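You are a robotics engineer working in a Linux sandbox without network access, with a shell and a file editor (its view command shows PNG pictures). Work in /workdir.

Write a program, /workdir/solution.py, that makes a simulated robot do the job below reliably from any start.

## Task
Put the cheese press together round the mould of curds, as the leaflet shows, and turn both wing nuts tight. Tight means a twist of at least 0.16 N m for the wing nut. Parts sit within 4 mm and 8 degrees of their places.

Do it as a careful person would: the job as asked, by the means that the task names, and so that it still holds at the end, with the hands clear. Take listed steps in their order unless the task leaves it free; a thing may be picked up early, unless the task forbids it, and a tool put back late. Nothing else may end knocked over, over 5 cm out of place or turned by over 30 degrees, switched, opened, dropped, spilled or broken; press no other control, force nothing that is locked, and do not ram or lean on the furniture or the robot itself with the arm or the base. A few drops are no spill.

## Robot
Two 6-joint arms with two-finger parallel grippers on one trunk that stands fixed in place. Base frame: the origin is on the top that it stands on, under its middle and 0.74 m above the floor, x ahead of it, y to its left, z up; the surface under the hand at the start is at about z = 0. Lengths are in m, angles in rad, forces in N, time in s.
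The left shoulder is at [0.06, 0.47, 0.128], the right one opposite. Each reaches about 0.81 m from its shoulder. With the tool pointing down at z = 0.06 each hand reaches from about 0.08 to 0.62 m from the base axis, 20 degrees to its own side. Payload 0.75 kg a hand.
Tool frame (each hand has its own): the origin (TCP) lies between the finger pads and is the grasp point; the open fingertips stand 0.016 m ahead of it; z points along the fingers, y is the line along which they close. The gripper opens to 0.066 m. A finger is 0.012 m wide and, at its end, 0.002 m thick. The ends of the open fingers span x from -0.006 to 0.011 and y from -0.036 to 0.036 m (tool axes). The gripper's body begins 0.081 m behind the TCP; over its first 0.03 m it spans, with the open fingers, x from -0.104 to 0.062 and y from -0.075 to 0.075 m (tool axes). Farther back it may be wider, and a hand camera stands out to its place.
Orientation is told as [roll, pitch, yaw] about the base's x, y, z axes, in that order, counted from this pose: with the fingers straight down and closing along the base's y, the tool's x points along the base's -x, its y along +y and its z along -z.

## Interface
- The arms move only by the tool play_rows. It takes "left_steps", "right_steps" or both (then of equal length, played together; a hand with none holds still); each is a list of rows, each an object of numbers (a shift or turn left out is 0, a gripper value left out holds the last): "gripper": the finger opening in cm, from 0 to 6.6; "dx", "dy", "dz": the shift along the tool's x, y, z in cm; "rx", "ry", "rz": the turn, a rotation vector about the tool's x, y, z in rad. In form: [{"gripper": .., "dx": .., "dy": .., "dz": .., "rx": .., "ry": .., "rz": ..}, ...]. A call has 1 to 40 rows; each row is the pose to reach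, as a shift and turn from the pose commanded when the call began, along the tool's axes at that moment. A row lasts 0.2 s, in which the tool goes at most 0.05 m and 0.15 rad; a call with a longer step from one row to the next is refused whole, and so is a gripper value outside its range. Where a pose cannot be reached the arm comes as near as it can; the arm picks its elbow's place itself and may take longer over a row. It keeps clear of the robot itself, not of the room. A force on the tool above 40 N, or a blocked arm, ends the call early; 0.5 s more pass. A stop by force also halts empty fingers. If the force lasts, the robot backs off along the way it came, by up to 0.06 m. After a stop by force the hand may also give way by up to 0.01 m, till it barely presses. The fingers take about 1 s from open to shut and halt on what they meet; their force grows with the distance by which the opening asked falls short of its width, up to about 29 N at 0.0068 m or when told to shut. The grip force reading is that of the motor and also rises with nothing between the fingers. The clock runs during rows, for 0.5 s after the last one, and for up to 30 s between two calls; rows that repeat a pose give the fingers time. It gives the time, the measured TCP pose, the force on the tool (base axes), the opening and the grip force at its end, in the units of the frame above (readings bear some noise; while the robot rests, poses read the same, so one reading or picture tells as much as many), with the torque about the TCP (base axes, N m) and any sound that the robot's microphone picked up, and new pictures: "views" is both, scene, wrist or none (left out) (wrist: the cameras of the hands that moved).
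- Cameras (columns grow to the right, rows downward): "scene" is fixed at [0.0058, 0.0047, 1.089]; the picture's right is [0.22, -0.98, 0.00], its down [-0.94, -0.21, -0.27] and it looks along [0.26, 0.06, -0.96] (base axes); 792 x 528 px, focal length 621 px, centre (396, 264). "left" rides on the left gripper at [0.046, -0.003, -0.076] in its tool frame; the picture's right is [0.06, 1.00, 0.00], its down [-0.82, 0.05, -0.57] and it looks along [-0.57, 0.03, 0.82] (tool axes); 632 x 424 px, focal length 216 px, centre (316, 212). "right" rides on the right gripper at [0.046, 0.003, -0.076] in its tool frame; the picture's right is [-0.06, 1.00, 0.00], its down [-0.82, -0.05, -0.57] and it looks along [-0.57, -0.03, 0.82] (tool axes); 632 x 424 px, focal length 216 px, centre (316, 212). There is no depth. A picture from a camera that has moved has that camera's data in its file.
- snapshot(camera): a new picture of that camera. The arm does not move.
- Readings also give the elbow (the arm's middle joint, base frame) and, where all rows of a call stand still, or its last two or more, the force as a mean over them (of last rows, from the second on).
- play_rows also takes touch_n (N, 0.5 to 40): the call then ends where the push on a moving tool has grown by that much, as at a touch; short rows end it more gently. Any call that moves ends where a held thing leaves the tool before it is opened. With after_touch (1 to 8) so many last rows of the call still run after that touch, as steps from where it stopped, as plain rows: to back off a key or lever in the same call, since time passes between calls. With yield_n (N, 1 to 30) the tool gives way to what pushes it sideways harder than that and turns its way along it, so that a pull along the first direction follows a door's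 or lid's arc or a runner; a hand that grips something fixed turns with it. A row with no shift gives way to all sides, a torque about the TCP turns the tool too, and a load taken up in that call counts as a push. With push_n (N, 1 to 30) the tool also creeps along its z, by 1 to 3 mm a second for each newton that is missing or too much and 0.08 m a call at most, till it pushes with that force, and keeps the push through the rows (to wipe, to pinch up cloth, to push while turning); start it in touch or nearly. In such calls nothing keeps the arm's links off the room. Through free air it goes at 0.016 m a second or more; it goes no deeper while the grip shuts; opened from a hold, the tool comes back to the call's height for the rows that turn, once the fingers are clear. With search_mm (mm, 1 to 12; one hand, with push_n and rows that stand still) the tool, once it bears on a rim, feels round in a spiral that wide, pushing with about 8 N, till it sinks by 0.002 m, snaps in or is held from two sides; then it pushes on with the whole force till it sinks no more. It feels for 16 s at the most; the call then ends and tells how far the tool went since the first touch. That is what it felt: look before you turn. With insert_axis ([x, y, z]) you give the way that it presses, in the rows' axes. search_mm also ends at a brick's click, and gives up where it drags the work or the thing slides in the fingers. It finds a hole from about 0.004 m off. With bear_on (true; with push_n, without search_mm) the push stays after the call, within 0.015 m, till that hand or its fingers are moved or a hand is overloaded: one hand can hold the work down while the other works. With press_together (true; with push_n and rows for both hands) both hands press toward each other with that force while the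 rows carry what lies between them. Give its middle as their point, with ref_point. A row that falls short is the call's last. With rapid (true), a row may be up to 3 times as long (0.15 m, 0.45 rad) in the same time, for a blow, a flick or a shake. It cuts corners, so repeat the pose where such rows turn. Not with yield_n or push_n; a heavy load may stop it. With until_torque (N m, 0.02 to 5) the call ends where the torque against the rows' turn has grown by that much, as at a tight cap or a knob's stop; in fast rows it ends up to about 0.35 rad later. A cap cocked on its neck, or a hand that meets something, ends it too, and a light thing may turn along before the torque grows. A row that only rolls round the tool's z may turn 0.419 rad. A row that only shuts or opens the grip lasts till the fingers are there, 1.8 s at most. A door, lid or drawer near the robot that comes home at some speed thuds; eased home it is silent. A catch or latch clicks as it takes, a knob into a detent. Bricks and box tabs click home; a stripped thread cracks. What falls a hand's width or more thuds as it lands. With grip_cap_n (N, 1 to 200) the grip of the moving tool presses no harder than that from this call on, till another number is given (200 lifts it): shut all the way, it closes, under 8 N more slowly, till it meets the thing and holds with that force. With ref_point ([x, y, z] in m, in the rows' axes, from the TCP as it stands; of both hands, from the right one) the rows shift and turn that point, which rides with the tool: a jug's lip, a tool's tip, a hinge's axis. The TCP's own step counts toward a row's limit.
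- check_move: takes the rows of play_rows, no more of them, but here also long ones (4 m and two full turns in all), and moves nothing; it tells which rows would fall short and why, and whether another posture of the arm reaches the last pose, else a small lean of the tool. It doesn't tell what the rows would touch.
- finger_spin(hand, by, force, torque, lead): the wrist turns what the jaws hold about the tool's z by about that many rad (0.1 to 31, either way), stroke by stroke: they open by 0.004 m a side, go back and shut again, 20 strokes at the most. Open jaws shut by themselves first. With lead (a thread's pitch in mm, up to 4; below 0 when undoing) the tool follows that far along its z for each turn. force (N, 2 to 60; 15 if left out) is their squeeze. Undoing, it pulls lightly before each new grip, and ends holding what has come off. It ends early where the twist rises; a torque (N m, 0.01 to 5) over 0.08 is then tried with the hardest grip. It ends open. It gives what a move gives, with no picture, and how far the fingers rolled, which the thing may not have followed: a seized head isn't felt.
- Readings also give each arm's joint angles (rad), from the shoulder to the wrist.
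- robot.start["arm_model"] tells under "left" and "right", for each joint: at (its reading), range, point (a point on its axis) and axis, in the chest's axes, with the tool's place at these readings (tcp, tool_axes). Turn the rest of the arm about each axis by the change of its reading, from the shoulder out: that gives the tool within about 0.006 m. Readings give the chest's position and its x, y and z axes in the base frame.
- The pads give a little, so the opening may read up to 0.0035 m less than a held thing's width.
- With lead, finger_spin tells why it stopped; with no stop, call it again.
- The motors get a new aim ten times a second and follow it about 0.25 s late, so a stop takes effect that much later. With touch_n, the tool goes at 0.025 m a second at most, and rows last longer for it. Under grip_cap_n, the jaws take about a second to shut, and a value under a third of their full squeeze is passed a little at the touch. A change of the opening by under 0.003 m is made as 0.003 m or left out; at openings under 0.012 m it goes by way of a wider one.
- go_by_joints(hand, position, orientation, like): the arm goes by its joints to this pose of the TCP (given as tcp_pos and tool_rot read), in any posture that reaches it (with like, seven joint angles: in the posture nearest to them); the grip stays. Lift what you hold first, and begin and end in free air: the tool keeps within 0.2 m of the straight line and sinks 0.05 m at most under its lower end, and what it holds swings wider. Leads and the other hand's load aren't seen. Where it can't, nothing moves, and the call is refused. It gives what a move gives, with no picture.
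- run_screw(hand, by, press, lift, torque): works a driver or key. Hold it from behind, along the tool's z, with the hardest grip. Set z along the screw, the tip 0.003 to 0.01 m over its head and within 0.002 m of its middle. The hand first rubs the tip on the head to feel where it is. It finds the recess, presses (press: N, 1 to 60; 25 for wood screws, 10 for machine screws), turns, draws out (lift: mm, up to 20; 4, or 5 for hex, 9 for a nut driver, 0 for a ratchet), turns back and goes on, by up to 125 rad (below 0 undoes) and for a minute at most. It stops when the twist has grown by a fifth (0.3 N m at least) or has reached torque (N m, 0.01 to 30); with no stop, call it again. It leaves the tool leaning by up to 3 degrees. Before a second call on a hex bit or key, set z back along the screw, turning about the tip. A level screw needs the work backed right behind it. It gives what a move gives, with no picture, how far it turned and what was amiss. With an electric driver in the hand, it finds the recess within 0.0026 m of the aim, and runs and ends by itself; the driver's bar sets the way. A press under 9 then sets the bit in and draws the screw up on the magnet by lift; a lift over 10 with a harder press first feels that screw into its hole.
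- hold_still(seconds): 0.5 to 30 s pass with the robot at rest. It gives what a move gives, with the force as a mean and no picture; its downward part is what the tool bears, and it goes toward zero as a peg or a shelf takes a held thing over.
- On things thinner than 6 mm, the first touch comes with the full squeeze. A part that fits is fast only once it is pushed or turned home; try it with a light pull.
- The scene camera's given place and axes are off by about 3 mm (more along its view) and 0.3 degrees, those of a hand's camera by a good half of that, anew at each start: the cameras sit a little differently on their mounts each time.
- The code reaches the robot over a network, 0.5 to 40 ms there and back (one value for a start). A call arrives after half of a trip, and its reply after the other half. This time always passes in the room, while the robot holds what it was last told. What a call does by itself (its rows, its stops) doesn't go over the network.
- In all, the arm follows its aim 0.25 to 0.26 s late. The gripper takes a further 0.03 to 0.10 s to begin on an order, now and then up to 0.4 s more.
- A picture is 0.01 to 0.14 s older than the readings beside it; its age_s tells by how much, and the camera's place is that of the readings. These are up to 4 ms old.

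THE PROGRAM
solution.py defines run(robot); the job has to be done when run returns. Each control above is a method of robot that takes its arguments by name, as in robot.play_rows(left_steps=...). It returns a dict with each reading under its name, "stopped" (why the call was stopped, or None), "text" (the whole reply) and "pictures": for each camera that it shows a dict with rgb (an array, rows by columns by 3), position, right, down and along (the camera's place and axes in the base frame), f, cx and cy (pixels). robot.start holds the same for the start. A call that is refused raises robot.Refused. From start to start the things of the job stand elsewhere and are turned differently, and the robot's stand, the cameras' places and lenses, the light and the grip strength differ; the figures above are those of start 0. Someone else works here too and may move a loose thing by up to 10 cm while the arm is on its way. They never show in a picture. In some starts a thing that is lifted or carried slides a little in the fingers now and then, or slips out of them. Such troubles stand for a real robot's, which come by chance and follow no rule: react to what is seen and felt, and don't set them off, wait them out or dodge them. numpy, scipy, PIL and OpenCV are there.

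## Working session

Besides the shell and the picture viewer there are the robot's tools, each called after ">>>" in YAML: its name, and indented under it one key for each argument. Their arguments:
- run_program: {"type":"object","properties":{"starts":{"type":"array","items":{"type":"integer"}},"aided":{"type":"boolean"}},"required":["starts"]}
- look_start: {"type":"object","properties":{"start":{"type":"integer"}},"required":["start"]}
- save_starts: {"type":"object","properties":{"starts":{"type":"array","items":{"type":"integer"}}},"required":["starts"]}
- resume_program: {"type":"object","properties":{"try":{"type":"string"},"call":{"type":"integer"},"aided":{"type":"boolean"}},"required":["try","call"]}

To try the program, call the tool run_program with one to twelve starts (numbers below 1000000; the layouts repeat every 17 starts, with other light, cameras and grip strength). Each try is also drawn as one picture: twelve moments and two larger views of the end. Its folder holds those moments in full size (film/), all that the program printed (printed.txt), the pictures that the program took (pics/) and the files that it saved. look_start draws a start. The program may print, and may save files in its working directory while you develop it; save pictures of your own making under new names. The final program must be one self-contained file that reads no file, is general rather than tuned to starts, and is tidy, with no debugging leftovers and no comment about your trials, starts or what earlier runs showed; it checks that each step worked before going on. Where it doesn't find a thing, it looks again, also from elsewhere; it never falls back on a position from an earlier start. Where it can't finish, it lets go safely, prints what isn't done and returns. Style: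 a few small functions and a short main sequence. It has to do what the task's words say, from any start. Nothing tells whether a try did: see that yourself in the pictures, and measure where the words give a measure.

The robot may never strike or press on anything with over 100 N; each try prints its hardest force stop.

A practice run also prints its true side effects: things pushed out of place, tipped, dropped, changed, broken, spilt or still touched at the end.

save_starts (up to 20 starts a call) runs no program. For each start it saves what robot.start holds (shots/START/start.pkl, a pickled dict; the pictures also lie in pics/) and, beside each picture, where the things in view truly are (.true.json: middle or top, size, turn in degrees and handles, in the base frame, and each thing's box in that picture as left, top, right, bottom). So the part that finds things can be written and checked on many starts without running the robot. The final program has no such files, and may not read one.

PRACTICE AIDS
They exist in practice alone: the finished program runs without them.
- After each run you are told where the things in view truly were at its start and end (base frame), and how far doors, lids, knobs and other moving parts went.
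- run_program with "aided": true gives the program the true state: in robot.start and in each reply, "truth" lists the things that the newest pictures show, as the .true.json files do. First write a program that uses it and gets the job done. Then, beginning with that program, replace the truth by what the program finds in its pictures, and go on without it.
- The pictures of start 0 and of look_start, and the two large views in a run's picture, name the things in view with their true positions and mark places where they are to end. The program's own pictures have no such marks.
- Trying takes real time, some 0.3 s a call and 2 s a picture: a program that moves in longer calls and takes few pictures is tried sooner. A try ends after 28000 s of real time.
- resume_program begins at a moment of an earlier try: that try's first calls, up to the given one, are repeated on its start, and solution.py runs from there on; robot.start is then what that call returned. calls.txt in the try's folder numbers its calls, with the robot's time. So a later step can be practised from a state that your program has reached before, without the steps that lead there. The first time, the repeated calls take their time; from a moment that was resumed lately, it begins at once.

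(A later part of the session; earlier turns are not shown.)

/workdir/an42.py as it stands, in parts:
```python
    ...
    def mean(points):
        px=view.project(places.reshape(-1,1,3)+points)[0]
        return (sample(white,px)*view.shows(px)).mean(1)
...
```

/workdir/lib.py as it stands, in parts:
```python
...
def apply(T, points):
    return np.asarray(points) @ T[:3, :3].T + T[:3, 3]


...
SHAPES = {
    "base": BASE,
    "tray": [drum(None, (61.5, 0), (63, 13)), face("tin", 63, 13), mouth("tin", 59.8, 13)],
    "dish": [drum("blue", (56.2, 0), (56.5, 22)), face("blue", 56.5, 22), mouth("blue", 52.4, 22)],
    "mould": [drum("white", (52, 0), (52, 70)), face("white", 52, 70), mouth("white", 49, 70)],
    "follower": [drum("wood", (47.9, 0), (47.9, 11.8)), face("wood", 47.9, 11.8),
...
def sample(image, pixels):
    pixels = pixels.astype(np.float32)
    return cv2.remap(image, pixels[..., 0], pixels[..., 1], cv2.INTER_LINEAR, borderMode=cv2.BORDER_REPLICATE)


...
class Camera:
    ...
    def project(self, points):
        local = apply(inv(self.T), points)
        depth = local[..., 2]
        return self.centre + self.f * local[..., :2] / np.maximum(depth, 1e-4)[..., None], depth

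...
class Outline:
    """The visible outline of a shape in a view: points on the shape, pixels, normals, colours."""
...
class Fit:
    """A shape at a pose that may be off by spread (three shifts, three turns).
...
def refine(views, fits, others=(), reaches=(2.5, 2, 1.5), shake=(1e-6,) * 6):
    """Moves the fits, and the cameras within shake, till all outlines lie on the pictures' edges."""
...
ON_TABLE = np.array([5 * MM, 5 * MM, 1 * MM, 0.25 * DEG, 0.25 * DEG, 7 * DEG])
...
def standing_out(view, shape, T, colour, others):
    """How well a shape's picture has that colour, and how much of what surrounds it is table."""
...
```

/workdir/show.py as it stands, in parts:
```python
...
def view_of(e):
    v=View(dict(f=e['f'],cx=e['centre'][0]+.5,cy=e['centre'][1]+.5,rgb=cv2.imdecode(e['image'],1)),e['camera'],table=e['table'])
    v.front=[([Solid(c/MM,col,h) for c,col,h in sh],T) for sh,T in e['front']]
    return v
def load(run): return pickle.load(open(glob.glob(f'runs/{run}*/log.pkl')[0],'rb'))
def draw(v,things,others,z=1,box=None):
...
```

```bash
cd /workdir && cat > lg.sh <<'E'
#!/bin/bash
# lg.sh run_dir [from-pattern] [to-pattern]: the main lines of a run's log
sed -n "/${2:-.}/,/${3:-ZZZZ}/p" runs/$1/all.txt | grep -v '^\.' | cut -c1-170
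E
chmod +x lg.sh; ./lg.sh 033_start13 "== follower" | grep -v "scene "
```

```text
== follower call 263 cpu 71
## block right cost 2.7 pick [-6.  0. 12.] put [-14.   0.  12.] 
[29] pick block: moved [-1.64  1.12 -0.01 -0.    0.01  3.06] sup 0.05/0.04 n 199
SETBACK call 270 log 30: the block is not where it was
## block right cost 3.2 pick [-1.  0. -0.] put [-14.   0.   0.] 
[34] in hand block: moved [ 0.61  1.35 -1.77  0.04 -2.43 -0.42] sup 0.55/0.44 n 231
[35] in hand block: moved [ 0.36  0.22 -0.22  0.55 -0.59  1.48] sup 0.59/0.43 n 246
[36] 2 views bas 0.86/0.84/777 tra 0.79/0.73/264 dis 0.47/0.45/151 mou 0.90/0.87/382 fol 0.31/0.22/20 blo 0.50/0.39/111 moved [ 0.1   0.77  1.82 -0.82  0.02  0.57]
   believed [ -1.3   0.6 126.1   1.   -0.1  60.1] true [ -1.  -0. 125. 159.  61.]
   peck [0. 0.] left 3.5
   peck [1.8 0. ] left 0.9
[37] 2 views bas 0.86/0.84/770 tra 0.83/0.56/282 dis 0.61/0.56/115 mou 0.72/0.63/647 fol 0.00/0.00/0 blo 0.63/0.50/244 moved [ 2.47 -0.1  -0.37 -0.49 -1.33  0.8 ]
   believed [-0.  -2.5 97.6  0.4  1.3 60.2] true [ -0.9  -2.   98.  132.   61. ]
== block call 349 cpu 83
## bar left cost 4.7 pick [-9.  0. 22.] put [-27.   0.  22.] 
   believed [ -0.7   0.3 209.5   0.2  -0.3  -0.1] true [ -1.  -0. 209. 230.   0.]
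   peck [0. 0.] left 0.7
   believed [ -0.8  -0.5 132.7  -0.1  -0.3   0. ] true [ -1.  -0. 132. 152.   0.]
== bar call 431 cpu 92
## gauge left cost 2.2 pick [-69.  -1.  12.] put [-24.   0.  12.] 
   believed [  0.7  -0.3 164.9  -0.7  -0.    0.6] true [  1.   0. 163. 231.   0.]
   peck [0. 0.] left 1.2
   believed [ -0.9   0.5 131.6   0.    0.1   0.2] true [ -1.  -0. 132. 200.   0.]
== gauge call 489 cpu 99
## spring right cost 2.3 pick [-27.   0.  12.] put [ 5.  0. 12.] 
   believed [-91.4   1.4 209.6   3.8  -4.3 -45. ] true [-89.1   0.9 209.  239.   43. ]
   peck [0. 0.] left -1.5
   believed [-87.   -0.2 151.7   0.3  -0.2 -45. ] true [-87.1  -0.  152.  182.   41. ]
== spring call 559 cpu 111
## spring left cost 2.3 pick [-75.   0.  12.] put [ 1.  0. 12.] 
   believed [ 88.2   1.4 208.5   0.4  -1.9 -14.8] true [ 88.1   0.1 208.  238.    4. ]
   peck [0. 0.] left -2.2
   believed [ 87.3   0.1 152.2   0.5  -0.1 -14.8] true [ 87.1   0.  152.  182.    4. ]
== spring call 620 cpu 119
## collar left cost 2.1 pick [-6. -0.  0.] put [1. 0. 0.] 
   believed [ 89.1   0.9 209.2  -4.   -1.4 -60.1] true [ 88.1   0.1 207.  218.   -6. ]
   peck [0. 0.] left 0.3
   believed [ 86.2   0.1 182.2  -0.6  -0.3 -59.9] true [ 87.1  -1.  182.  190.   -6. ]
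== collar call 677 cpu 128
[76] near collar [ 372. -383.] lean 0 score 0.36 off 1
## collar right cost 2.2 pick [-29.   0.  12.] put [ 5.  0. 12.] 
[80] in hand collar: moved [-1.06 -2.77 -3.7  -2.62  1.13 -0.31] sup 0.52/0.46 n 108
   believed [-88.6   0.7 208.9   1.9  -0.5  -0.1] true [-88.1  -0.1 207.  217.  -57. ]
   peck [0. 0.] left -0.7
   believed [-88.1  -0.3 184.   -1.4  -1.   -0.1] true [-88.1  -0.1 182.  190.  -57. ]
== collar call 741 cpu 137
## nut right cost 3.5 pick [-74.  -0. -38.] put [50.  0. 52.] 
   believed [-89.8  -1.4 210.1   3.9   0.4 -59. ] true [-90.   -1.1 209.  232.  -61. ]
   believed [-88.2  -0.3 201.2  -0.3  -0.4 -59.1] true [-88.1   0.4 198.  221.  -61. ]
   pull [0.09 0.   1.48] [-1.  -0.2 -6.4]
   pull [-0.02 -0.8   0.69] [7.8 9.  0.7]
   pull [ 0.01 -0.28  0.22] [-6.9 -7.2 -1.6]
   peck [0. 0.] left 9.2
   believed [-87.9   0.6 199.6   0.1  -0.4 -60.2] true [-88.1   0.4 198.  220.  -61. ]
== nut call 817 cpu 156
[91] near nut [119. 315.] lean 90 score 0.47 off 2
## nut left cost 7.6 pick [-96.   0.  15.] put [100.   0.  15.] RELAY
== nut call 862 cpu 164
[95] near nut [413. 433.] lean 90 score 0.42 off 1
## nut left cost 9.4 pick [9. 0. 0.] put [32. -0.  0.] RELAY
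SETBACK call 891 log 98: the left arm was stopped in row 1 (left hand): the held thing left the tool; the commanded pose is now the measured one
[98] near nut [47. 48.] lean 0 score 0.44 off 209
[99] near nut [ 504. -309.] lean 0 score 0.26 off 376
[100] near nut [-114. -423.] lean 0 score 0.21 off 504
[101] near nut [393. 434.] lean 0 score 0.46 off 7
[102] near nut [391. 437.] lean 90 score 0.34 off 1
## nut left cost 3.9 pick [-43.  -0. -38.] put [-45.   0.  52.] 
   believed [ 91.3   2.1 206.2  -0.5  -0.2 -87.6] true [ 90.    2.7 207.  230.  -89. ]
SETBACK call 984 log 108: the left arm was stopped in row 1 (left hand): the held thing left the tool; the commanded pose is now the measured one
[108] near nut [386. 449.] lean 0 score 0.37 off 3
## nut left cost 2.0 pick [-31.   0.  12.] put [ 1.  0. 12.] 
   believed [ 83.6  -0.3 206.6   1.2  -2.  -61.6] true [ 84.1  -1.1 204.  229.  -60. ]
   believed [ 87.9   0.  200.8   0.2   0.  -61.6] true [ 88.   1. 198. 220. -61.]
   pull [-0.02  0.12  0.4 ] [-3.6  7.8 -5.2]
   pull [-0.06  0.24  0.57] [-1.6  6.1 -3.4]
   pull [-0.06  0.24  0.57] [-1.   5.9 -4.1]
   peck [0. 0.] left 8.8
[114] 2 views bas 0.80/0.62/499 tra 0.82/0.76/206 dis 0.41/0.29/100 mou 0.67/0.62/178 fol 0.00/0.00/0 blo 0.55/0.30/32 bar 0.90/0.62/473 gau 0.67/0.53/108 spr 0.41/0.17/6
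   believed [ 81.8  -2.5 194.7   1.1  -0.  -63.8] true [ 88.   1. 198. 220. -61.]
   believed [ 88.7   2.6 209.3  -0.3   0.4 -60.4] true [ 91.   3. 208. 230. -60.]
   believed [ 87.1   0.9 199.4   0.3  -0.1 -60.5] true [ 88.   1. 198. 220. -60.]
   pull [-0.33 -0.06  0.09] [-2.6  3.8 -8.3]
   pull [-0.11  0.29  1.15] [-1.6  1.  -4.2]
   pull [-0.18 -0.19  1.66] [-2.5  3.4 -4.6]
   peck [0. 0.] left 7.4
   believed [ 87.4  -1.8 199.8   0.3   0.1 -60.2] true [ 88.   1. 198. 220. -60.]
   pull [ 0.46 -0.09  2.08] [-2.4  5.5 -4.4]
   pull [ 0.56 -0.37  2.41] [ 0.3 -0.8 -0.3]
   pull [0.3  0.08 1.4 ] [ 1.3 -3.3  2.2]
   peck [1.8 0. ] left 7.8
   believed [ 89.4  -1.3 193.3   0.2   0.2 -60.4] true [ 91.  -1. 198. 222. -60.]
   pull [-0.01  1.19  2.32] [-2.4  4.5 -3.4]
   pull [-0.44  1.43 -0.06] [ 2.6 -5.   8.3]
   pull [0.36 0.53 1.77] [-3.3  6.1 -5.1]
   peck [0.9  1.56] left 1.3
   believed [ 88.4   1.6 193.1   0.2  -0.1 -60.4] true [ 88.   0. 198. 220. -60.]
   pull [-0.03 -0.01  0.  ] [-2.8  4.1 -8.8]
   pull [-0.19  0.26  1.09] [-1.9  3.3 -4.7]
   pull [-0.19  0.26  1.09] [-2.8  2.2 -4.8]
   peck [-0.9   1.56] left 1.1
   believed [ 88.6   1.6 193.1   0.1   0.  -60.2] true [ 88.   1. 198. 220. -60.]
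   pull [-0.07  0.16  0.05] [-4.3  7.1 -8.1]
   pull [ 0.22 -1.38  3.68] [-3.6  5.1 -4.5]
   pull [-0.06 -0.77  2.29] [ 2.8 -3.4  3.2]
   peck [-1.8  0. ] left 1.1
   believed [ 86.2   1.  193.7   0.    0.  -60.3] true [ 88.   1. 198. 220. -60.]
   pull [-0.13  1.36 -0.14] [-5.   7.2 -4.3]
   pull [ 0.02 -1.04  3.26] [ 0.9 -0.3 -5. ]
   pull [0.57 0.02 2.63] [ 1.2 -3.6  3.4]
   peck [-0.9  -1.56] left 1.7
   believed [ 86.3   1.2 193.9   0.1  -0.3 -60.5] true [ 88.   1. 198. 223. -58.]
   pull [ 0.55 -0.21  3.92] [-2.   4.1 -4.9]
   pull [ 0.9  -0.48  2.54] [ 3.3 -6.3  3.1]
   pull [-0.29 -0.85  2.18] [ 0.3 -3.   1.6]
   peck [ 0.9  -1.56] left 1.9
   believed [ 86.5   0.  212.6  -2.8   0.6 -57.4] true [ 89.   2. 211. 235. -57.]
   believed [ 88.9   0.7 194.9  -0.2  -0.  -57.5] true [ 88.1  -0.1 198.  220.  -58. ]
   pull [-0.09  0.13  0.29] [-1.   4.1 -8.3]
   pull [-0.04  0.03  0.11] [ 4.8 -7.8 -2.9]
   pull [ 0.01 -0.01  0.3 ] [  7.  -11.5   2.4]
   peck [0. 0.] left 2.9
SETBACK call 1363 log 120: row 1 steps farther than a row can; nothing moved
[120] near nut [ 496. -317.] lean 90 score 0.35 off 375
[121] near nut [34. 70.] lean 0 score 0.48 off 210
[122] near nut [-51. -43.] lean 0 score 0.27 off 291
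[123] near nut [ 720. -351.] lean 0 score 0.22 off 571
[124] near nut [ 501. -320.] lean 0 score 0.23 off 381
[125] near nut [39. 56.] lean 0 score 0.31 off 209
[126] near nut [192. 230.] lean 0 score 0.43 off 106
[127] near nut [ 728. -481.] lean 0 score 0.34 off 656
[128] near nut [ 718. -345.] lean 0 score 0.32 off 566
[129] near nut [726. 514.] lean 0 score 0.41 off 622
[130] near nut [ 531. -433.] lean 90 score 0.23 off 484
[131] near nut [ 502. -311.] lean 0 score 0.26 off 375
SETBACK call 1489 log 132: no nut can be found
[132] near nut [-53.  39.] lean 0 score 0.43 off 302
[133] near nut [ 492. -305.] lean 90 score 0.23 off 359
[134] near nut [727. 513.] lean 0 score 0.26 off 622
[135] near nut [ 502. -308.] lean 0 score 0.22 off 373
[136] near nut [28. 32.] lean 0 score 0.24 off 225
[137] near nut [ 726. -597.] lean 0 score 0.29 off 738
[138] near nut [462. 226.] lean 90 score 0.22 off 251
SETBACK call 1592 log 139: no nut can be found
```

```bash
cd /workdir && ./lg.sh 033_start16 | grep -v "scene \|^\[.*2 views\|in hand" | awk '/^== collar/{c++} c>=2 || /SETBACK|peck|^##/' | head -120
```

```text
SETBACK call 55 log 1: no way is found to bring the tray to its place
## tray left cost 2.1 pick [-20.   5.  -0.] put [-40.   4.   0.] 
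   peck [0. 0.] left 2.3
## dish left cost 2.3 pick [-12.   0.   0.] put [-41.   0.   0.] 
   peck [0. 0.] left 1.3
## mould right cost 2.5 pick [ 9. -0. 22.] put [-21.   0.  22.] 
   peck [0. 0.] left 1.0
## follower right cost 2.6 pick [ 3.  0. 12.] put [-1.  0. 12.] 
   peck [0. 0.] left 0.2
## block right cost 2.7 pick [41.  0. 12.] put [-1.  0. 12.] 
   peck [0. 0.] left 0.5
## bar right cost 5.0 pick [22.  0. 22.] put [32.  0. 22.] 
   peck [0. 0.] left -0.1
## gauge left cost 2.6 pick [-68.   0.  21.] put [-30.   0.  22.] 
   peck [0. 0.] left 0.9
## spring left cost 2.2 pick [-8. -0. 12.] put [-6.  0. 12.] 
   peck [0. 0.] left -1.1
## spring right cost 2.7 pick [-3. -0. 22.] put [ 4.  0. 22.] 
   peck [0. 0.] left -1.0
## collar left cost 2.4 pick [-31.   0.  12.] put [-6.  0. 12.] 
   peck [0. 0.] left -1.2
## collar right cost 2.4 pick [24.  0. 12.] put [ 4.  0. 12.] 
   peck [0. 0.] left -1.1
== collar call 795 cpu 203
SETBACK call 804 log 82: no way is found to bring the nut to its place
## nut right cost 6.1 pick [31.  0. 15.] put [-11.   0.  15.] RELAY
== nut call 844 cpu 231
[86] near nut [262. 313.] lean 90 score 0.35 off 6
[87] near nut [ 48. -49.] lean 0 score 0.31 off 431
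## nut left cost 5.1 pick [ 73.   0. -12.] put [-52.   0.  78.] 
   believed [ 90.5   0.9 206.2  -0.5  -0.8  72.3] true [ 90.    1.6 204.  228.   74. ]
   believed [ 88.3   0.1 198.8   0.1   0.   72.3] true [ 88.  -1. 198. 220.  73.]
   pull [-0.06 -0.04 -0.36] [-1.3 -1.3 -8.2]
   pull [ 0.05 -0.37  3.64] [ 0.6  0.4 -4.8]
   pull [0.1  0.05 1.37] [0.2 0.5 2.3]
   peck [0. 0.] left 6.8
   believed [ 88.4  -1.5 199.1  -0.1   0.3  72.1] true [ 88.    0.5 198.  220.   74. ]
   pull [ 0.93  0.2  -0.04] [-2.4  4.1 -2.8]
   pull [1.11 0.28 0.23] [-0.2  4.3 -3.8]
   pull [0.97 0.21 0.26] [-9.4  3.1 -2.7]
   peck [1.8 0. ] left 7.1
   believed [ 87.8   0.5 199.4  -0.2  -0.1  73.9] true [ 88.    0.5 198.  220.   74. ]
== nut call 975 cpu 296
[95] near nut [32. 50.] lean 0 score 0.37 off 298
[96] near nut [ 39. -45.] lean 0 score 0.27 off 317
[97] near nut [19. 52.] lean 90 score 0.22 off 302
[98] near nut [ 603. -361.] lean 0 score 0.23 off 136
[99] near nut [421. 129.] lean 0 score 0.48 off 103
[100] near nut [ 465. -314.] lean 90 score 0.26 off 8
[101] near nut [ 470. -310.] lean 90 score 0.44 off 5
## nut right cost 5.6 pick [-5.  0. -0.] put [-17.   0.   0.] RELAY
[102] pick nut: moved [ 3.48 -3.97  0.52  0.    0.02 -7.34] sup 0.57/0.44 n 80
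[103] pick nut: moved [ 1.25 -0.7  -1.04  0.25 -0.24 -3.5 ] sup 0.61/0.46 n 89
== nut call 1093 cpu 426
## nut right cost 9.5 pick [-102.   -0.   -0.] put [93. -0.  0.] RELAY
SETBACK call 1111 log 108: the nut is not in the fingers as it should be
[108] near nut [ 216. -317.] lean 1 score 0.47 off 3
## nut right cost 2.3 pick [-28.  -0.  13.] put [ 4.  0. 12.] 
[110] pick nut: moved [ 0.07  0.26 -0.6  -0.07 -0.08  0.44] sup 0.70/0.49 n 114
   believed [-88.7   1.7 207.4   2.2   2.   61.9] true [-88.1   2.5 205.  229.   60. ]
   believed [-87.9  -0.  200.2  -0.    0.   61.8] true [-88.    0.5 198.  220.   60. ]
   pull [-0.1  -0.01  0.68] [-3.4 -5.  -3.6]
   pull [ 0.16 -0.02  1.28] [-2.6 -2.8 -4.3]
   pull [0.15 0.35 2.66] [-3.  -3.1 -5.2]
   peck [0. 0.] left 8.2
   believed [-87.2  -2.1 205.   -0.1   0.1  61.7] true [-88.    0.5 198.  220.   60. ]
   pull [-0.17  0.05  1.73] [-0.9 -1.  -2.6]
   pull [-0.07  0.18  1.85] [-0.9  0.1 -0.4]
   pull [-0.07  0.18  1.85] [-2.2 -2.7 -3.8]
   peck [1.8 0. ] left 13.0
   believed [-86.3  -0.3 200.7  -0.3   0.2  61.8] true [-87.    0.5 198.  221.   55. ]
   pull [-0.21  0.26  3.83] [-3.3 -4.5 -4. ]
   pull [-0.53 -0.58  0.31] [4.2 6.4 6.7]
   pull [-0.24 -0.41  1.  ] [-1.8 -3.4 -4.3]
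   peck [0.9  1.56] left 8.7
   believed [-88.   -0.5 199.2   3.6   0.4  61.2] true [-88.    0.5 198.  220.   54. ]
== nut call 1244 cpu 449
== drawn call 1248 cpu 449
   z 197.4 gap 15.0 0.17/19 0.17/11 [-3.  6. -3.]
      seen [ 2.2  0.3 -0.3] [ 88.  -0. 198. 220.  75.]
   z 196.8 gap 15.0 0.15/14 0.18/9 [-3.  4. -0.]
      seen [1.7 0.2 0.4] [ 88.  -0. 197. 219.  76.]
   z 196.1 gap 15.0 0.15/12 0.18/12 [ 6. -5.  0.]
      seen [2.2 0.3 0.2] [ 88.  -0. 197. 219.  77.]
   z 195.5 gap 15.0 0.15/16 0.17/9 [-6.  7. -0.]
      seen [1.4 0.3 0.3] [ 88.  -0. 196. 218.  77.]
   z 194.9 gap 15.0 0.11/14 0.16/15 [-4.  7.  0.]
      seen [1.7 0.4 0.2] [ 88.  -0. 195. 217.  78.]
   z 194.3 gap 15.0 0.16/18 0.13/12 [ 3. -4.  1.]
      seen [-1.6  1.5 -0.1] [ 87.  -4. 195. 217.  77.]
   z 193.6 gap 15.0 0.11/13 0.11/14 [-8. 15.  0.]
      seen [-0.7  0.3 14.9] [ 88.   1. 194. 216.  82.]
SETBACK call 1332 log 124: row 1 steps farther than a row can; nothing moved
   z 193.0 gap 14.7 0.12/9 0.15/13 [2. 0. 0.]
      seen [ 0.4  1.8 -5.4] [ 88.   1. 193. 215.  83.]
   z 192.4 gap 14.7 0.14/14 0.15/10 [ 2. -0.  0.]
[127] nut nut: moved [-0.25  2.12 -0.15  0.31  0.3  -3.65] sup 0.62/0.47 n 121
      seen [-0.2  2.1 -3.7] [ 88.   1. 193. 215.  83.]
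   z 191.8 gap 14.7 0.16/14 0.15/12 [-2.  3.  0.]
      seen [-0.5  2.5  1.6] [ 88.  -0. 192. 214.  89.]
   z 191.1 gap 14.0 0.10/15 0.18/9 0.13/9 0.19/12 0.15/13 0.12/7 [ 4. -4.  0.]
[129] nut nut: moved [-0.96  4.36  0.15  0.41  0.    0.53] sup 0.69/0.49 n 116
      seen [-1.   4.4  0.5] [ 87.  -6. 192. 214.  87.]
   z 190.5 gap 15.4 0.13/11 0.15/12 0.15/11 0.15/14 0.15/14 0.24/9 [-2.  2.  5.]
[130] nut nut: moved [-0.14  1.02 -0.27  0.37 -0.01 16.35] sup 0.60/0.49 n 120
      seen [-0.1  1.  16.4] [ 88.  -0. 191. 213. -87.]
SETBACK call 1421 log 131: row 1 steps farther than a row can; nothing moved
   z 190.3 gap 14.0 0.29/17 1.02/34 [-2.  2.  6.]
[133] nut nut: moved [ 2.37  2.29 -0.14 -0.12  0.16 24.5 ] sup 0.53/0.48 n 114
      seen [ 2.4  2.3 24.5] [ 88.   6. 191. 213. -85.]
SETBACK call 1454 log 136: row 1 steps farther than a row can; nothing moved
```

```bash
cd /workdir && ./lg.sh 033_start1 | grep -v "scene \|^\[.*2 views\|in hand" | awk '/^== collar/{c++} c>=2 || /SETBACK|peck|^##|near/' | head -100; echo; ./lg.sh 033_start14 | grep -v "scene " | head -40
```

```text
## tray left cost 3.5 pick [46.  5. 32.] put [-14.   4.  32.] 
   peck [0. 0.] left 1.1
[7] near dish [271.  68.] lean 0 score 0.43 off 6
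[8] near dish [273.  68.] lean 1 score 0.27 off 5
[9] near dish [272.  63.] lean 1 score 0.20 off 9
[10] near dish [272.  68.] lean 0 score 0.23 off 5
## dish left cost 4.4 pick [11.  0.  0.] put [23.  0.  0.] RELAY
[15] near dish [248.  29.] lean 0 score 0.44 off 4
[16] near dish [247.  27.] lean 0 score 0.21 off 7
[17] near dish [247.  28.] lean 0 score 0.21 off 5
[18] near dish [247.  28.] lean 0 score 0.31 off 6
## dish left cost 4.4 pick [14. -0.  0.] put [22.  0.  0.] RELAY
[22] near dish [236.  24.] lean 0 score 0.34 off 6
[23] near dish [237.  24.] lean 0 score 0.30 off 6
[24] near dish [236.  24.] lean 1 score 0.28 off 6
[25] near dish [238.  25.] lean 1 score 0.39 off 4
## dish left cost 4.4 pick [17. -0. -0.] put [13.  0.  0.] RELAY
SETBACK call 293 log 27: the dish is not where it was
## dish right cost 3.5 pick [52.  0. 42.] put [-29.   0.  42.] 
SETBACK call 306 log 30: the dish is not where it was
## dish left cost 3.6 pick [63. -0. 42.] put [ 1.  0. 42.] 
   peck [0. 0.] left 3.0
   peck [1.8 0. ] left 2.8
## mould right cost 2.5 pick [-58.   0.  22.] put [-14.   0.  22.] 
   peck [0. 0.] left 1.2
[44] near follower [ 478. -300.] lean 0 score 0.48 off 7
## follower right cost 2.9 pick [-6.  0. 12.] put [ 6.  0. 12.] 
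   peck [0. 0.] left 2.4
[51] near block [ 138. -306.] lean 0 score 0.49 off 7
## block right cost 3.4 pick [-140.   -0.   12.] put [ 6.  0. 12.] 
   peck [0. 0.] left -1.2
## bar right cost 4.7 pick [-92.   0.  22.] put [40.  0. 22.] 
   peck [0. 0.] left 0.6
[65] near gauge [403. 270.] lean 1 score 0.40 off 5
## gauge left cost 6.7 pick [30. -0. 77.] put [42.  0. 78.] 
   peck [0. 0.] left 1.0
[73] near spring [565. 273.] lean 90 score 0.36 off 10
## spring right cost 2.3 pick [-63.  -0.  22.] put [-3.  0. 22.] 
   peck [0. 0.] left -1.9
SETBACK call 847 log 81: no spring can be found
[81] near spring [581. 252.] lean 90 score 0.39 off 29
SETBACK call 855 log 82: no way is found to bring the spring to its place
[82] near spring [564. 282.] lean 90 score 0.29 off 9
## spring left cost 3.3 pick [-55.  -0.  42.] put [ 6.  0. 42.] 
   peck [0. 0.] left -0.7
[91] near collar [422. -69.] lean 0 score 0.30 off 358
## collar left cost 3.5 pick [-95.   0.  42.] put [ 6.  0. 42.] 
   peck [0. 0.] left -0.5
## collar right cost 2.4 pick [-62.   0.  12.] put [-3.  0. 12.] 
   peck [0. 0.] left 15.6
   peck [1.8 0. ] left 15.4
   peck [0.9  1.56] left 14.9
   peck [-0.9   1.56] left 14.5
   peck [-1.8  0. ] left 15.4
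   peck [-0.9  -1.56] left 15.9
   peck [ 0.9  -1.56] left 14.9
   peck [0. 0.] left -0.7
== collar call 1267 cpu 272
[113] near nut [294. 194.] lean 90 score 0.48 off 9
## nut right cost 3.5 pick [-39.   0. -38.] put [-49.   0.  52.] 
   believed [-88.8   2.6 210.4  -0.   -3.5   1.3] true [-88.8   6.2 208.  232.    2. ]
   believed [-87.8  -0.7 200.6  -0.1   0.4   1.4] true [-87.3   3.4 199.  221.    2. ]
   pull [ 0.1  -0.07  0.65] [ 1.1  1.3 -4.8]
   pull [ 0.4  -0.26  2.29] [-3.  -4.3 -3.5]
   pull [ 0.34 -0.6   2.45] [-3.3 -5.5 -2.1]
   peck [0. 0.] left 8.6
   believed [-88.9  -2.7 199.9   0.1   0.1   1.1] true [-87.9  -0.3 198.  220.    2. ]
   pull [ 0.09 -0.1   0.22] [-0.1 -0.1 -6.6]
   pull [0.24 0.13 2.02] [-0.1 -1.5 -3.5]
   pull [0.54 1.39 3.84] [-1.  -3.3  1.4]
   peck [1.8 0. ] left 7.9
   believed [-85.9  -1.3 200.4  -0.    0.3   1.5] true [-87.9  -0.3 198.  220.    2. ]
   pull [-0.64 -0.25  0.95] [ 0.6  0.3 -5.5]
   pull [-0.24 -0.4   1.6 ] [-3.1 -2.5 -4.7]
   pull [-0.09 -0.57  2.27] [-2.9 -4.  -3.9]
   peck [0.9  1.56] left 8.4
   believed [-86.4   0.7 200.3  -0.1   0.2   1.4] true [-84.4   2.5 199.  221.    3. ]
   pull [0.02 0.69 1.85] [ 0.4  0.8 -4.8]
   pull [-0.01  0.77  2.47] [3.7 6.7 0. ]
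   pull [-0.18  0.49  2.43] [6.3 9.9 1.2]
   peck [-0.9   1.56] left 8.3
   believed [-88.3   1.4 200.1  -0.1   0.2   1.4] true [-86.5   3.1 199.  221.    3. ]
   pull [-0.68 -0.13  1.22] [ 0.8  0.1 -5.5]
   pull [ 0.19 -0.56  2.64] [-4.8 -6.  -0.6]
   pull [ 0.27 -0.56  2.78] [-0.3 -2.2  1. ]
   peck [-1.8  0. ] left 8.1
   believed [-89.4   0.6 200.2   0.2  -0.    1.6] true [-88.5   2.7 199.  221.    3. ]
   pull [-0.41 -0.41  0.45] [ 0.6  1.8 -4.8]
   pull [0.29 0.56 2.08] [-5.2 -7.5 -2.7]
   pull [-0.23  0.27  3.63] [ 4.   5.6 -0.5]
   peck [-0.9  -1.56] left 8.2
SETBACK call 1449 log 119: the right arm was stopped in row 1 (right hand): the held thing left the tool; the commanded pose is now the measured one
## nut left cost 5.5 pick [149.  -0. -12.] put [-40.   0.  78.] 
   believed [ 89.4  -0.1 205.3   1.4  -0.7 -82.7] true [ 89.8  -0.9 204.  227.  -85. ]
   believed [ 87.9  -0.3 200.4   0.    0.1 -82.5] true [ 87.9   0.3 198.  220.   88. ]
   pull [-0.11 -0.14  0.12] [-4.1  2.2 -9.8]
   pull [-0.09 -0.19  0.17] [ 5.4 -4.7 -6.3]
   pull [-0.03 -0.2   0.2 ] [12.9 -9.2 -4.4]
   peck [0. 0.] left 8.4
   believed [ 85.5  -0.9 198.4   1.    3.1 -85.9] true [ 87.9   0.3 198.  220.   87. ]

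== surveyed call 52 cpu 24
[0] near tray [373. 210.] lean 0 score 0.41 off 6
[3] near tray [371. 208.] lean 0 score 0.22 off 4
[4] near tray [372. 208.] lean 0 score 0.31 off 5
## tray left cost 1.9 pick [19.  5. -0.] put [-34.   4.   0.] 
   believed [-0.7 -0.3 45.   0.1  1.3 14.9] true [  0.   0.  43.  59. -76.]
   peck [0. 0.] left 1.1
   believed [ 0.8  0.2 30.8 -0.2  0.  15.2] true [  0.   0.  30.  43. -76.]
== tray call 152 cpu 45
[11] near dish [201. 269.] lean 0 score 0.38 off 3
## dish left cost 2.2 pick [-22.  -0.   0.] put [-35.   0.   0.] 
   believed [ 1.1  0.  53.4  0.2  0.6 75. ] true [  1.    0.1  52.   77.  -12. ]
   peck [0. 0.] left 0.0
   believed [-0.   0.9 33.2 -0.4 -0.4 75.2] true [ -0.1   1.   33.   55.  -12. ]
== dish call 203 cpu 54
[18] near mould [ 149. -202.] lean 0 score 0.37 off 4
## mould right cost 2.4 pick [-6. -0. 12.] put [ 4.  0. 12.] 
   believed [  0.1   0.5  65.8  -0.4   1.  -74.8] true [ -0.1   1.   63.  135.  -83. ]
   peck [0. 0.] left 3.2
   peck [1.8 0. ] left 3.3
   peck [0.9  1.56] left 3.2
   peck [-0.9   1.56] left 3.1
   peck [-1.8  0. ] left 3.4
   peck [-0.9  -1.56] left 2.8
   believed [  2.1  -1.3  39.3   0.3   0.7 -74.8] true [  2.1  -0.7  38.  108.  -83. ]
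SETBACK call 305 log 25: there is no clear way for the right arm
SETBACK call 382 log 25: no mould can be found
SETBACK call 454 log 25: no mould can be found
SETBACK call 525 log 25: no mould can be found
SETBACK call 597 log 25: no mould can be found
SETBACK call 668 log 25: no mould can be found
```

```bash
cd /workdir && grep -n "2 views\|lookout\|believed" runs/033_start1/all.txt | awk -F: '$1>1' | sed -n '/col [0-9.\/]* col/,$p' | cut -c1-60,150-330 | head -30; grep -B3 "2 views" runs/033_start1/all.txt | grep lookout | tail -22
```

```text
635:[108] 2 views bas 0.94/0.90/476 tra 0.86/0.84/246 dis 0./0.77/91 spr 0.73/0.62/88 spr 0.92/0.81/23 col 0.74/0.71/170 col 0.49/0.43/112 moved [-3.36  0.08  2.17 -1.22 -1.54 -0.09]
636:   believed [-89.8   7.9 210.5   0.8   1.8  -0.1] true [
715:.   lookout 30 now 2.5 [2.19 2.21 2.33 2.44]
717:.   lookout 30 now 2.0 [1.35 1.46 1.5  1.51]
719:.[110] 2 views bas 0.92/0.90/516 tra 0.85/0.83/196 dis 07/0.78/88 spr 0.78/0.61/80 spr 0.94/0.90/15 col 0.83/0.78/151 col 0.88/0.81/66 moved [-3.52 -0.43  4.19 -0.19  3.02  2.05]
720:   believed [-89.4  -1.3 211.5   1.2  -3.   -0.3] true [
733:.   lookout 30 now 1.4 [1.68 1.79 1.83 1.84]
735:.   lookout 30 now 0.8 [0.76 0.83 0.84 0.84]
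737:.[111] 2 views bas 0.84/0.81/502 tra 0.80/0.72/280 dis 06/0.95/56 spr 0.75/0.64/52 spr 1.00/0.00/6 col 0.89/0.81/62 col 0.88/0.85/152 moved [ 0.02  0.18  0.64 -0.19 -1.41 -0.45]
738:   believed [-87.8   0.  182.6  -0.1   1.4  -0. ] true [
761:.   lookout 30 now 3.5 [2.43 2.45 2.54 2.57]
763:.   lookout 30 now 2.2 [1.63 1.72 1.72 1.77]
765:.[118] 2 views bas 0.92/0.89/520 tra 0.73/0.63/169 dis 0/0.90/69 spr 0.91/0.87/34 spr 0.68/0.00/19 col 0.80/0.72/101 col 0.96/0.92/69 nut 0.83/0.78/82 moved [-1.63 -0.77  2.72  0.57  3.08  0.2 ]
766:   believed [-88.8   2.6 210.4  -0.   -3.5   1.3] true [
777:   believed [-87.8  -0.7 200.6  -0.1   0.4   1.4] true [
799:   believed [-88.9  -2.7 199.9   0.1   0.1   1.1] true [
818:   believed [-85.9  -1.3 200.4  -0.    0.3   1.5] true [
837:   believed [-86.4   0.7 200.3  -0.1   0.2   1.4] true [
855:   believed [-88.3   1.4 200.1  -0.1   0.2   1.4] true [
866:   believed [-89.4   0.6 200.2   0.2  -0.    1.6] true [
898:.   lookout 30 now 3.5 [1.82 2.   2.15 2.25]
900:.   lookout 30 now 1.6 [1.14 1.17 1.2  1.26]
902:.[125] 2 views bas 0.92/0.89/524 tra 0.54/0.43/54 dis 0.0.79/88 spr 0.42/0.34/42 spr 0.60/0.49/38 col 0.78/0.75/108 col 0.78/0.70/96 nut 0.83/0.80/118 moved [ 0.66  0.35 -2.03 -1.82  0.7  -0.42]
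903:   believed [ 89.4  -0.1 205.3   1.4  -0.7 -82.7] true [
915:   believed [ 87.9  -0.3 200.4   0.    0.1 -82.5] true [
920:.   lookout 30 now 3.5 [2.35 2.41 2.47 2.51]
922:.   lookout 30 now 1.0 [1.05 1.16 1.18 1.19]
924:.[126] 2 views bas 0.90/0.87/546 tra 0.84/0.68/80 dis 0./0.75/85 spr 0.44/0.27/43 spr 0.70/0.45/48 col 0.80/0.79/104 col 0.68/0.58/52 nut 0.79/0.76/168 moved [ 0.41 -2.68  0.35 -1.55 -2.92 -3.29]
925:   believed [ 85.5  -0.9 198.4   1.    3.1 -85.9] true [
.   lookout 30 now 1.5 [0.58 0.63 0.65 0.66]
.   lookout 30 now 0.8 [0.51 0.51 0.52 0.52]
.   lookout 30 now 1.4 [0.69 0.71 0.74 0.76]
.   lookout 30 now 0.9 [0.67 0.67 0.68 0.69]
.   lookout 30 now 1.5 [0.91 0.98 1.   1.  ]
.   lookout 30 now 0.7 [0.62 0.65 0.67 0.7 ]
.   lookout 30 now 1.7 [1.22 1.23 1.28 1.29]
.   lookout 30 now 0.8 [0.61 0.61 0.64 0.64]
.   lookout 30 now 1.6 [1.2  1.23 1.25 1.3 ]
.   lookout 30 now 0.8 [0.73 0.74 0.74 0.75]
.   lookout 30 now 2.1 [1.17 1.2  1.24 1.27]
.   lookout 30 now 0.8 [0.58 0.58 0.59 0.67]
.   lookout 30 now 1.8 [1.03 1.04 1.11 1.21]
.   lookout 30 now 0.8 [0.62 0.72 0.73 0.74]
.   lookout 30 now 1.8 [1.33 1.38 1.4  1.4 ]
.   lookout 30 now 0.8 [0.72 0.76 0.82 0.83]
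.   lookout 30 now 2.1 [1.05 1.28 1.41 1.45]
.   lookout 30 now 2.0 [1.35 1.46 1.5  1.51]
.   lookout 30 now 0.8 [0.76 0.83 0.84 0.84]
.   lookout 30 now 2.2 [1.63 1.72 1.72 1.77]
.   lookout 30 now 1.6 [1.14 1.17 1.2  1.26]
.   lookout 30 now 1.0 [1.05 1.16 1.18 1.19]
```

```bash
cd /workdir && python show.py 033_start1/ 4 108z60 118z60 125z60 126z60 2>&1 | tail -3 || true; sed -i "s#glob.glob(f'runs/{run}\*/log.pkl')#sorted(glob.glob(f'runs/{run}/log.pkl') or glob.glob(f'runs/{run}*/log.pkl'))#" show.py; python show.py 033_start1 4 108z60 118z60 125z60 126z60
```

```text
    def load(run): return pickle.load(open(glob.glob(f'runs/{run}*/log.pkl')[0],'rb'))
                                           ~~~~~~~~~~~~~~~~~~~~~~~~~~~~~~~~~^^^
IndexError: list index out of range
```

View /workdir/v/s.png

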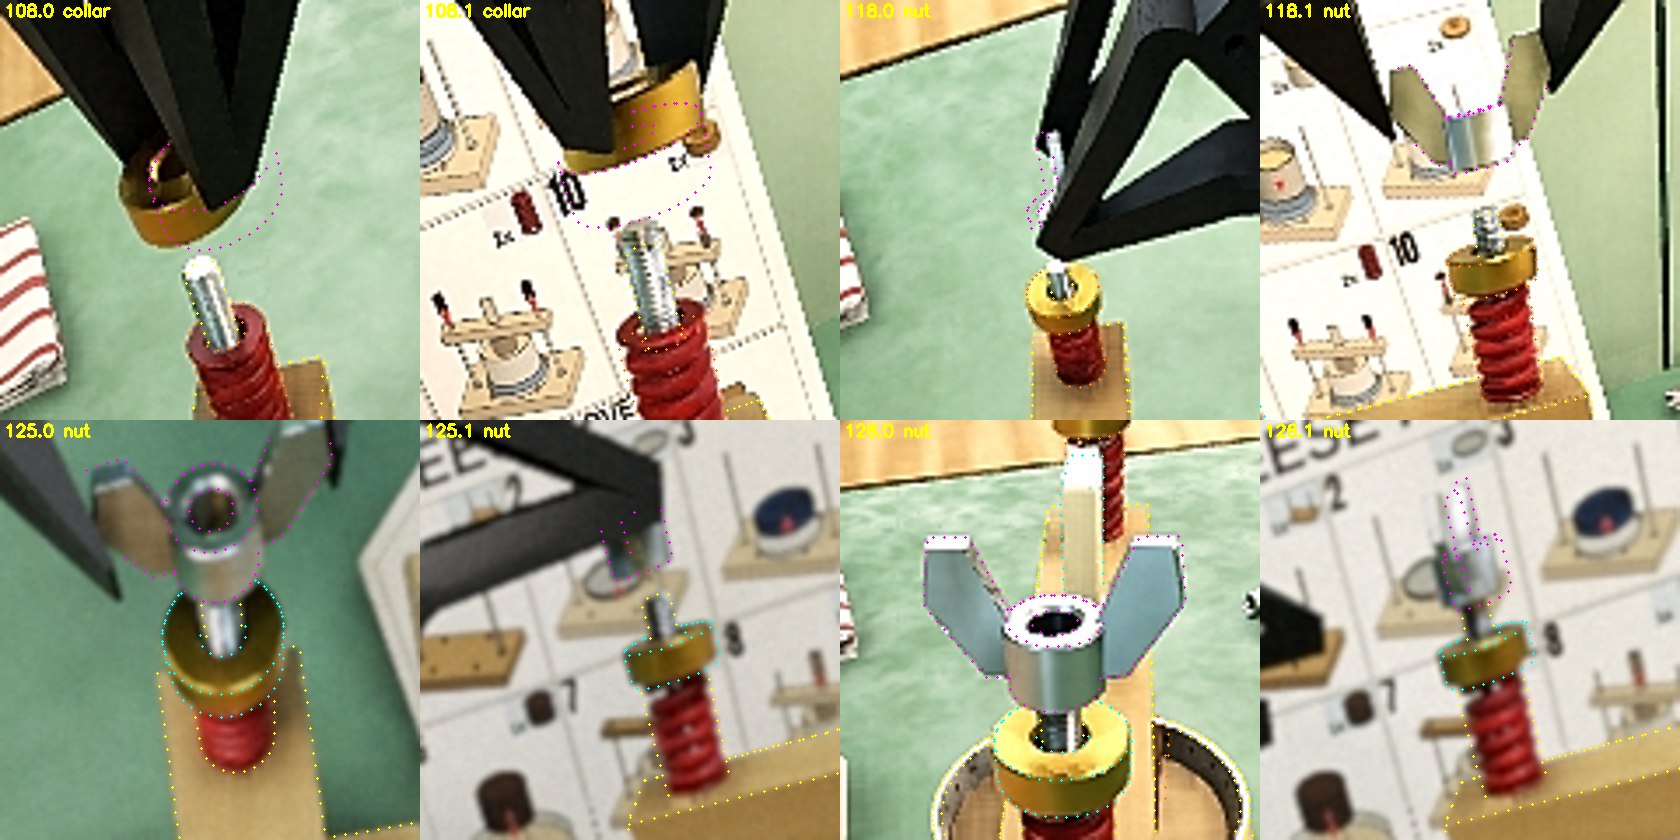

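```bash
cd /workdir && sed -n '/^## collar right/,/^\[108\]/p' runs/033_start1/all.txt | grep -v sink | cut -c1-150; grep -h "base in view" runs/033_start1/all.txt | awk 'NR%4==0' | head -20; grep -h "^scene error" runs/033_*/all.txt;  python show.py 033_start1 4 104z60 105z60 106z60 107z60 7z150 9z150 27z150 30z150 73z60 81z60 82z60 91z60
```

```text
## collar right cost 2.4 pick [-62.   0.  12.] put [-3.  0. 12.] 
.[104] pick collar: moved [-0.68 -0.09 -0.91 -0.11 -0.32 -2.35] sup 0.98/0.95 n 107
.[105] pick collar: moved [-0.33  0.5   0.55 -0.55 -0.1  -1.9 ] sup 0.87/0.77 n 115
.   settle 1 [ 0.53  0.8  -0.14]
.   settle 1 [ 0.53 -0.23 -0.09]
.at grasp [ 0.53 -0.23 -0.09 -0.08  0.01 -0.24]
.gap 0.0241 0.025
.gap 0.0241 0.025
.[106] in hand collar: moved [ 0.77 -1.21 -2.09 -3.05 -1.43  2.25] sup 0.86/0.80 n 99
.[107] in hand collar: moved [ 1.29  0.74 -2.51 -0.23 -0.81 -2.75] sup 0.84/0.65 n 97
.   settle 1 [ 0.78  0.82 -0.16]
.   lookout 30 now 3.5 [2.18 2.32 2.42 2.48]
.   base in view [-0.5  -0.61  1.07 -0.08  0.33 -0.18] 0.94/194
.   lookout 30 now 2.1 [1.05 1.28 1.41 1.45]
.   base in view [ 4.18 -0.62 -2.81 -0.75 -1.35 -0.14] 0.92/293
[108] 2 views bas 0.94/0.90/476 tra 0.86/0.84/246 dis 0.64/0.56/131 mou 0.79/0.75/265 fol 0.00/0.00/0 blo 0.46/0.19/15 bar 0.69/0.66/410 gau 0.84/0.77
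.   base in view [-0.52  1.31 -1.23  0.08 -0.01  0.02] 0.90/409
.   base in view [-0.73  1.32 -1.92 -0.18 -0.05  0.02] 0.90/376
.   base in view [ 0.76 -0.38  2.33  0.02  0.1  -0.3 ] 0.95/383
.   base in view [ 1.61  0.37  1.81 -0.1   0.08 -0.06] 0.92/428
.   base in view [ 2.55 -0.18  1.68 -0.31 -0.35 -0.01] 0.93/396
.   base in view [-0.98 -2.78  1.24 -1.21  0.75 -0.36] 0.91/313
.   base in view [-0.95  0.88 -0.44  0.19  0.04  0.1 ] 0.90/353
.   base in view [ 1.93 -0.01  0.8  -0.38 -0.42  0.01] 0.95/271
.   base in view [ 0.48  1.24  0.11  0.16 -0.59  0.22] 0.93/259
.   base in view [-0.39  1.27 -0.53  0.05  0.13  0.21] 0.93/227
.   base in view [ 2.28 -0.17  1.79 -0.25 -0.3   0.14] 0.92/323
.   base in view [ 2.49  0.05  1.11 -0.46 -0.68  0.25] 0.84/257
.   base in view [-0.19  2.25 -1.11  0.2  -0.36  0.17] 0.85/258
scene error [-5.94 -1.1   0.    0.    0.   -0.04]
scene error [-1.36  6.84  0.    0.    0.    0.22]
scene error [  2.44 -13.92   0.     0.     0.     0.52]
scene error [ 3.45 -0.5   0.    0.    0.   -0.67]
```

View /workdir/v/s.png

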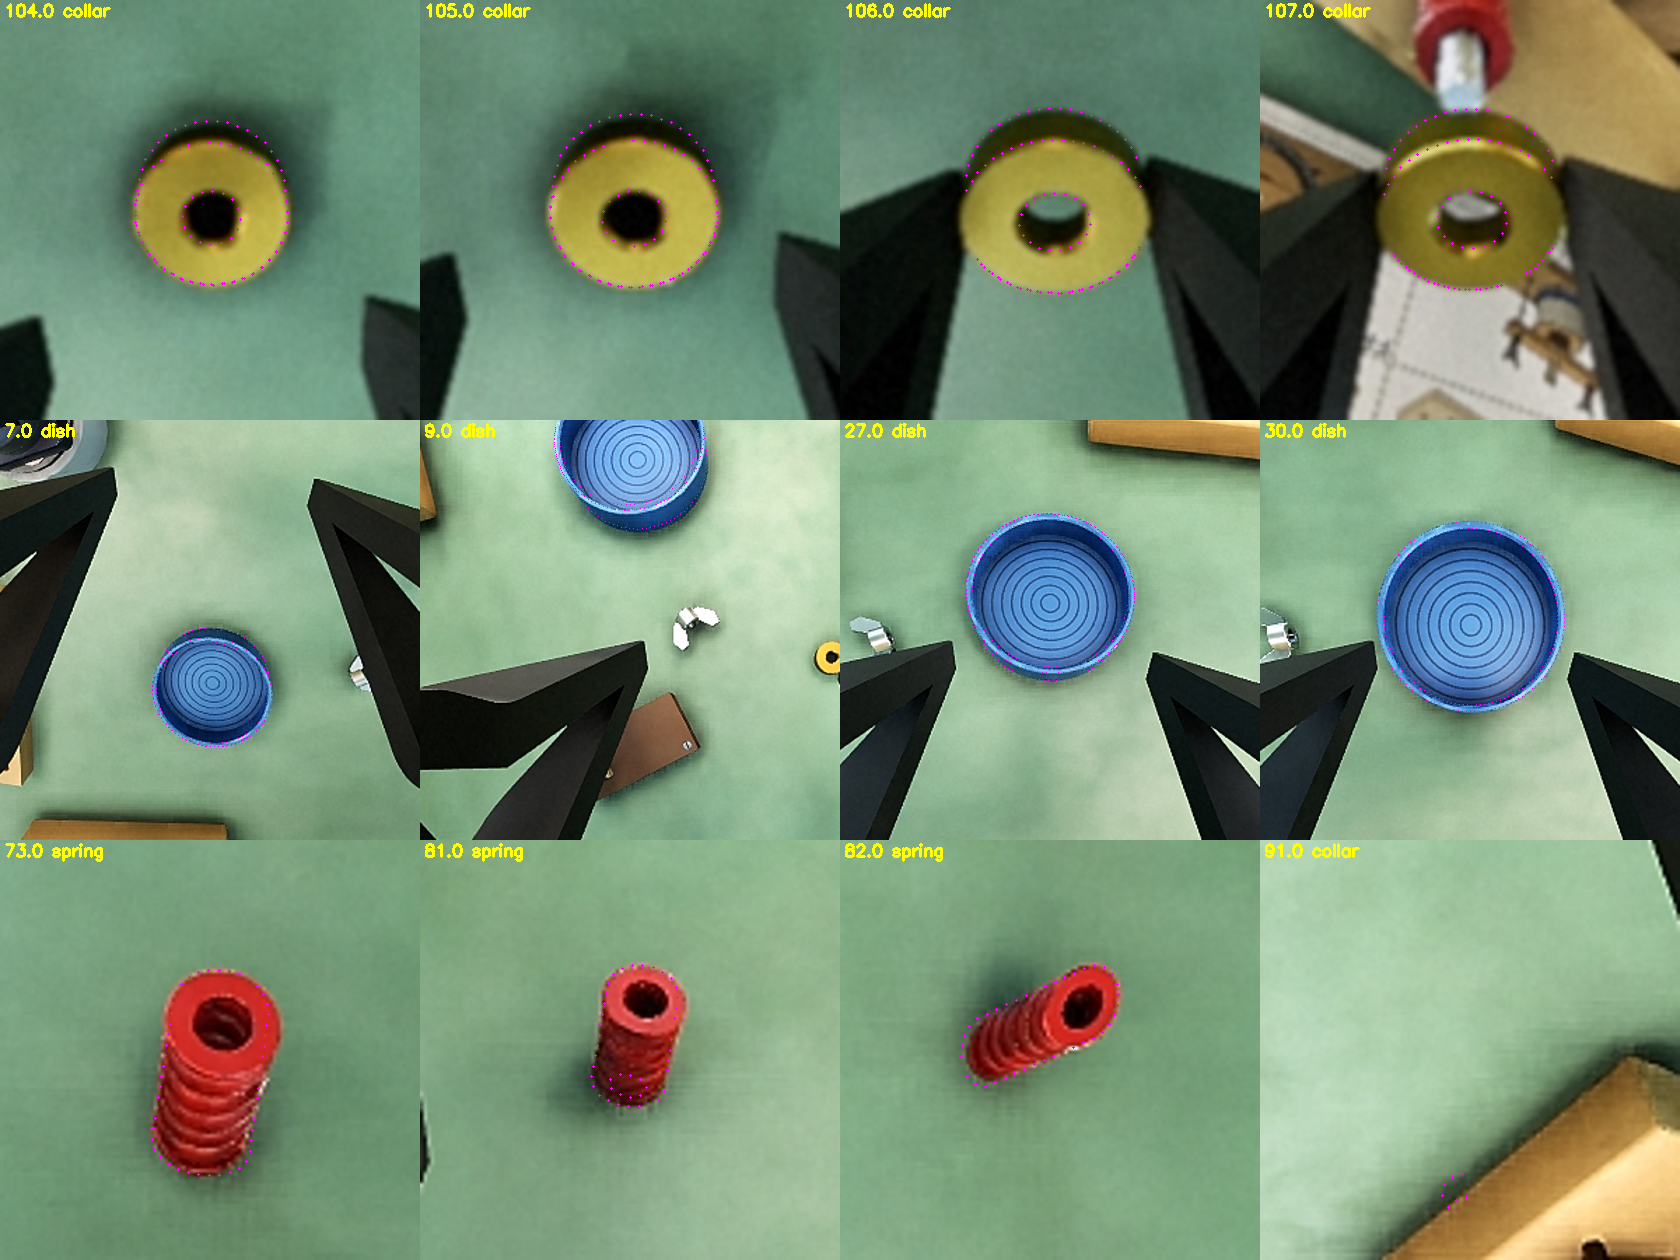

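```bash
cd /workdir
python show.py 033_start13 4 98z70 121z70 126z70 129z70 101z50 102z50 95z50 108z50; cat > an48.py <<'E'
from show import *
L=load('033_start1')
for i in (7,8,9,10,16,27,30):
    e=L[i]; v=view_of(e['views'][0]); k,G,T=e['fits'][0]; oth=[(SHAPES[k],T) for k,T in e['others']]
    f=refine([v],[Fit(SHAPES[k],T,ON_TABLE)],oth); px=np.int32(v.project(apply(T,[0,0,.005]))[0])
    print(i,e['tag'],'%.2f %.2f'%(f.support,f.weakest),standing_out(v,SHAPES[k],T,'blue',oth),v.a[px[1]-8:px[1]+8,px[0]-8:px[0]+8].mean(),v.b[px[1]-8:px[1]+8,px[0]-8:px[0]+8].mean())
    o=Outline(v,SHAPES[k],f.T,oth); print('   rim a,b',np.percentile(sample(v.a,(o.pixels-2*o.normals)[:,None]),[10,50,90]),np.percentile(sample(v.b,(o.pixels-2*o.normals)[:,None]),[10,50,90]))
E
python an48.py
```

```text
7 seen 0.72 0.64 (np.float32(0.8194389), np.float32(0.9655372)) -0.284207 0.52504456
   rim a,b [-0.39 -0.24 -0.16] [0.4  0.52 0.58]
8 seen 0.66 0.59 (np.float32(0.8348929), np.float32(0.87744194)) -0.23753436 0.48896217
   rim a,b [-0.71 -0.3  -0.19] [0.48 0.58 0.73]
9 seen 0.53 0.44 (np.float32(0.6202577), np.float32(0.7666359)) -0.12073636 0.4551072
   rim a,b [-0.67 -0.19 -0.04] [0.47 0.54 0.71]
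10 seen 0.61 0.55 (np.float32(0.60911185), np.float32(0.79893583)) -0.1494663 0.467286
   rim a,b [-0.6  -0.19 -0.02] [0.26 0.51 0.7 ]
16 seen 0.63 0.49 (np.float32(0.33779666), np.float32(0.739204)) 0.0023734458 0.35895813
   rim a,b [-0.42 -0.14  0.04] [0.27 0.42 0.54]
27 seen 0.86 0.80 (np.float32(0.8319244), np.float32(0.9611459)) -0.29442564 0.540436
   rim a,b [-0.32 -0.26 -0.17] [0.44 0.5  0.54]
30 seen 0.91 0.87 (np.float32(0.786234), np.float32(0.9097248)) -0.22584917 0.50158525
   rim a,b [-0.33 -0.25 -0.12] [0.44 0.51 0.58]
```

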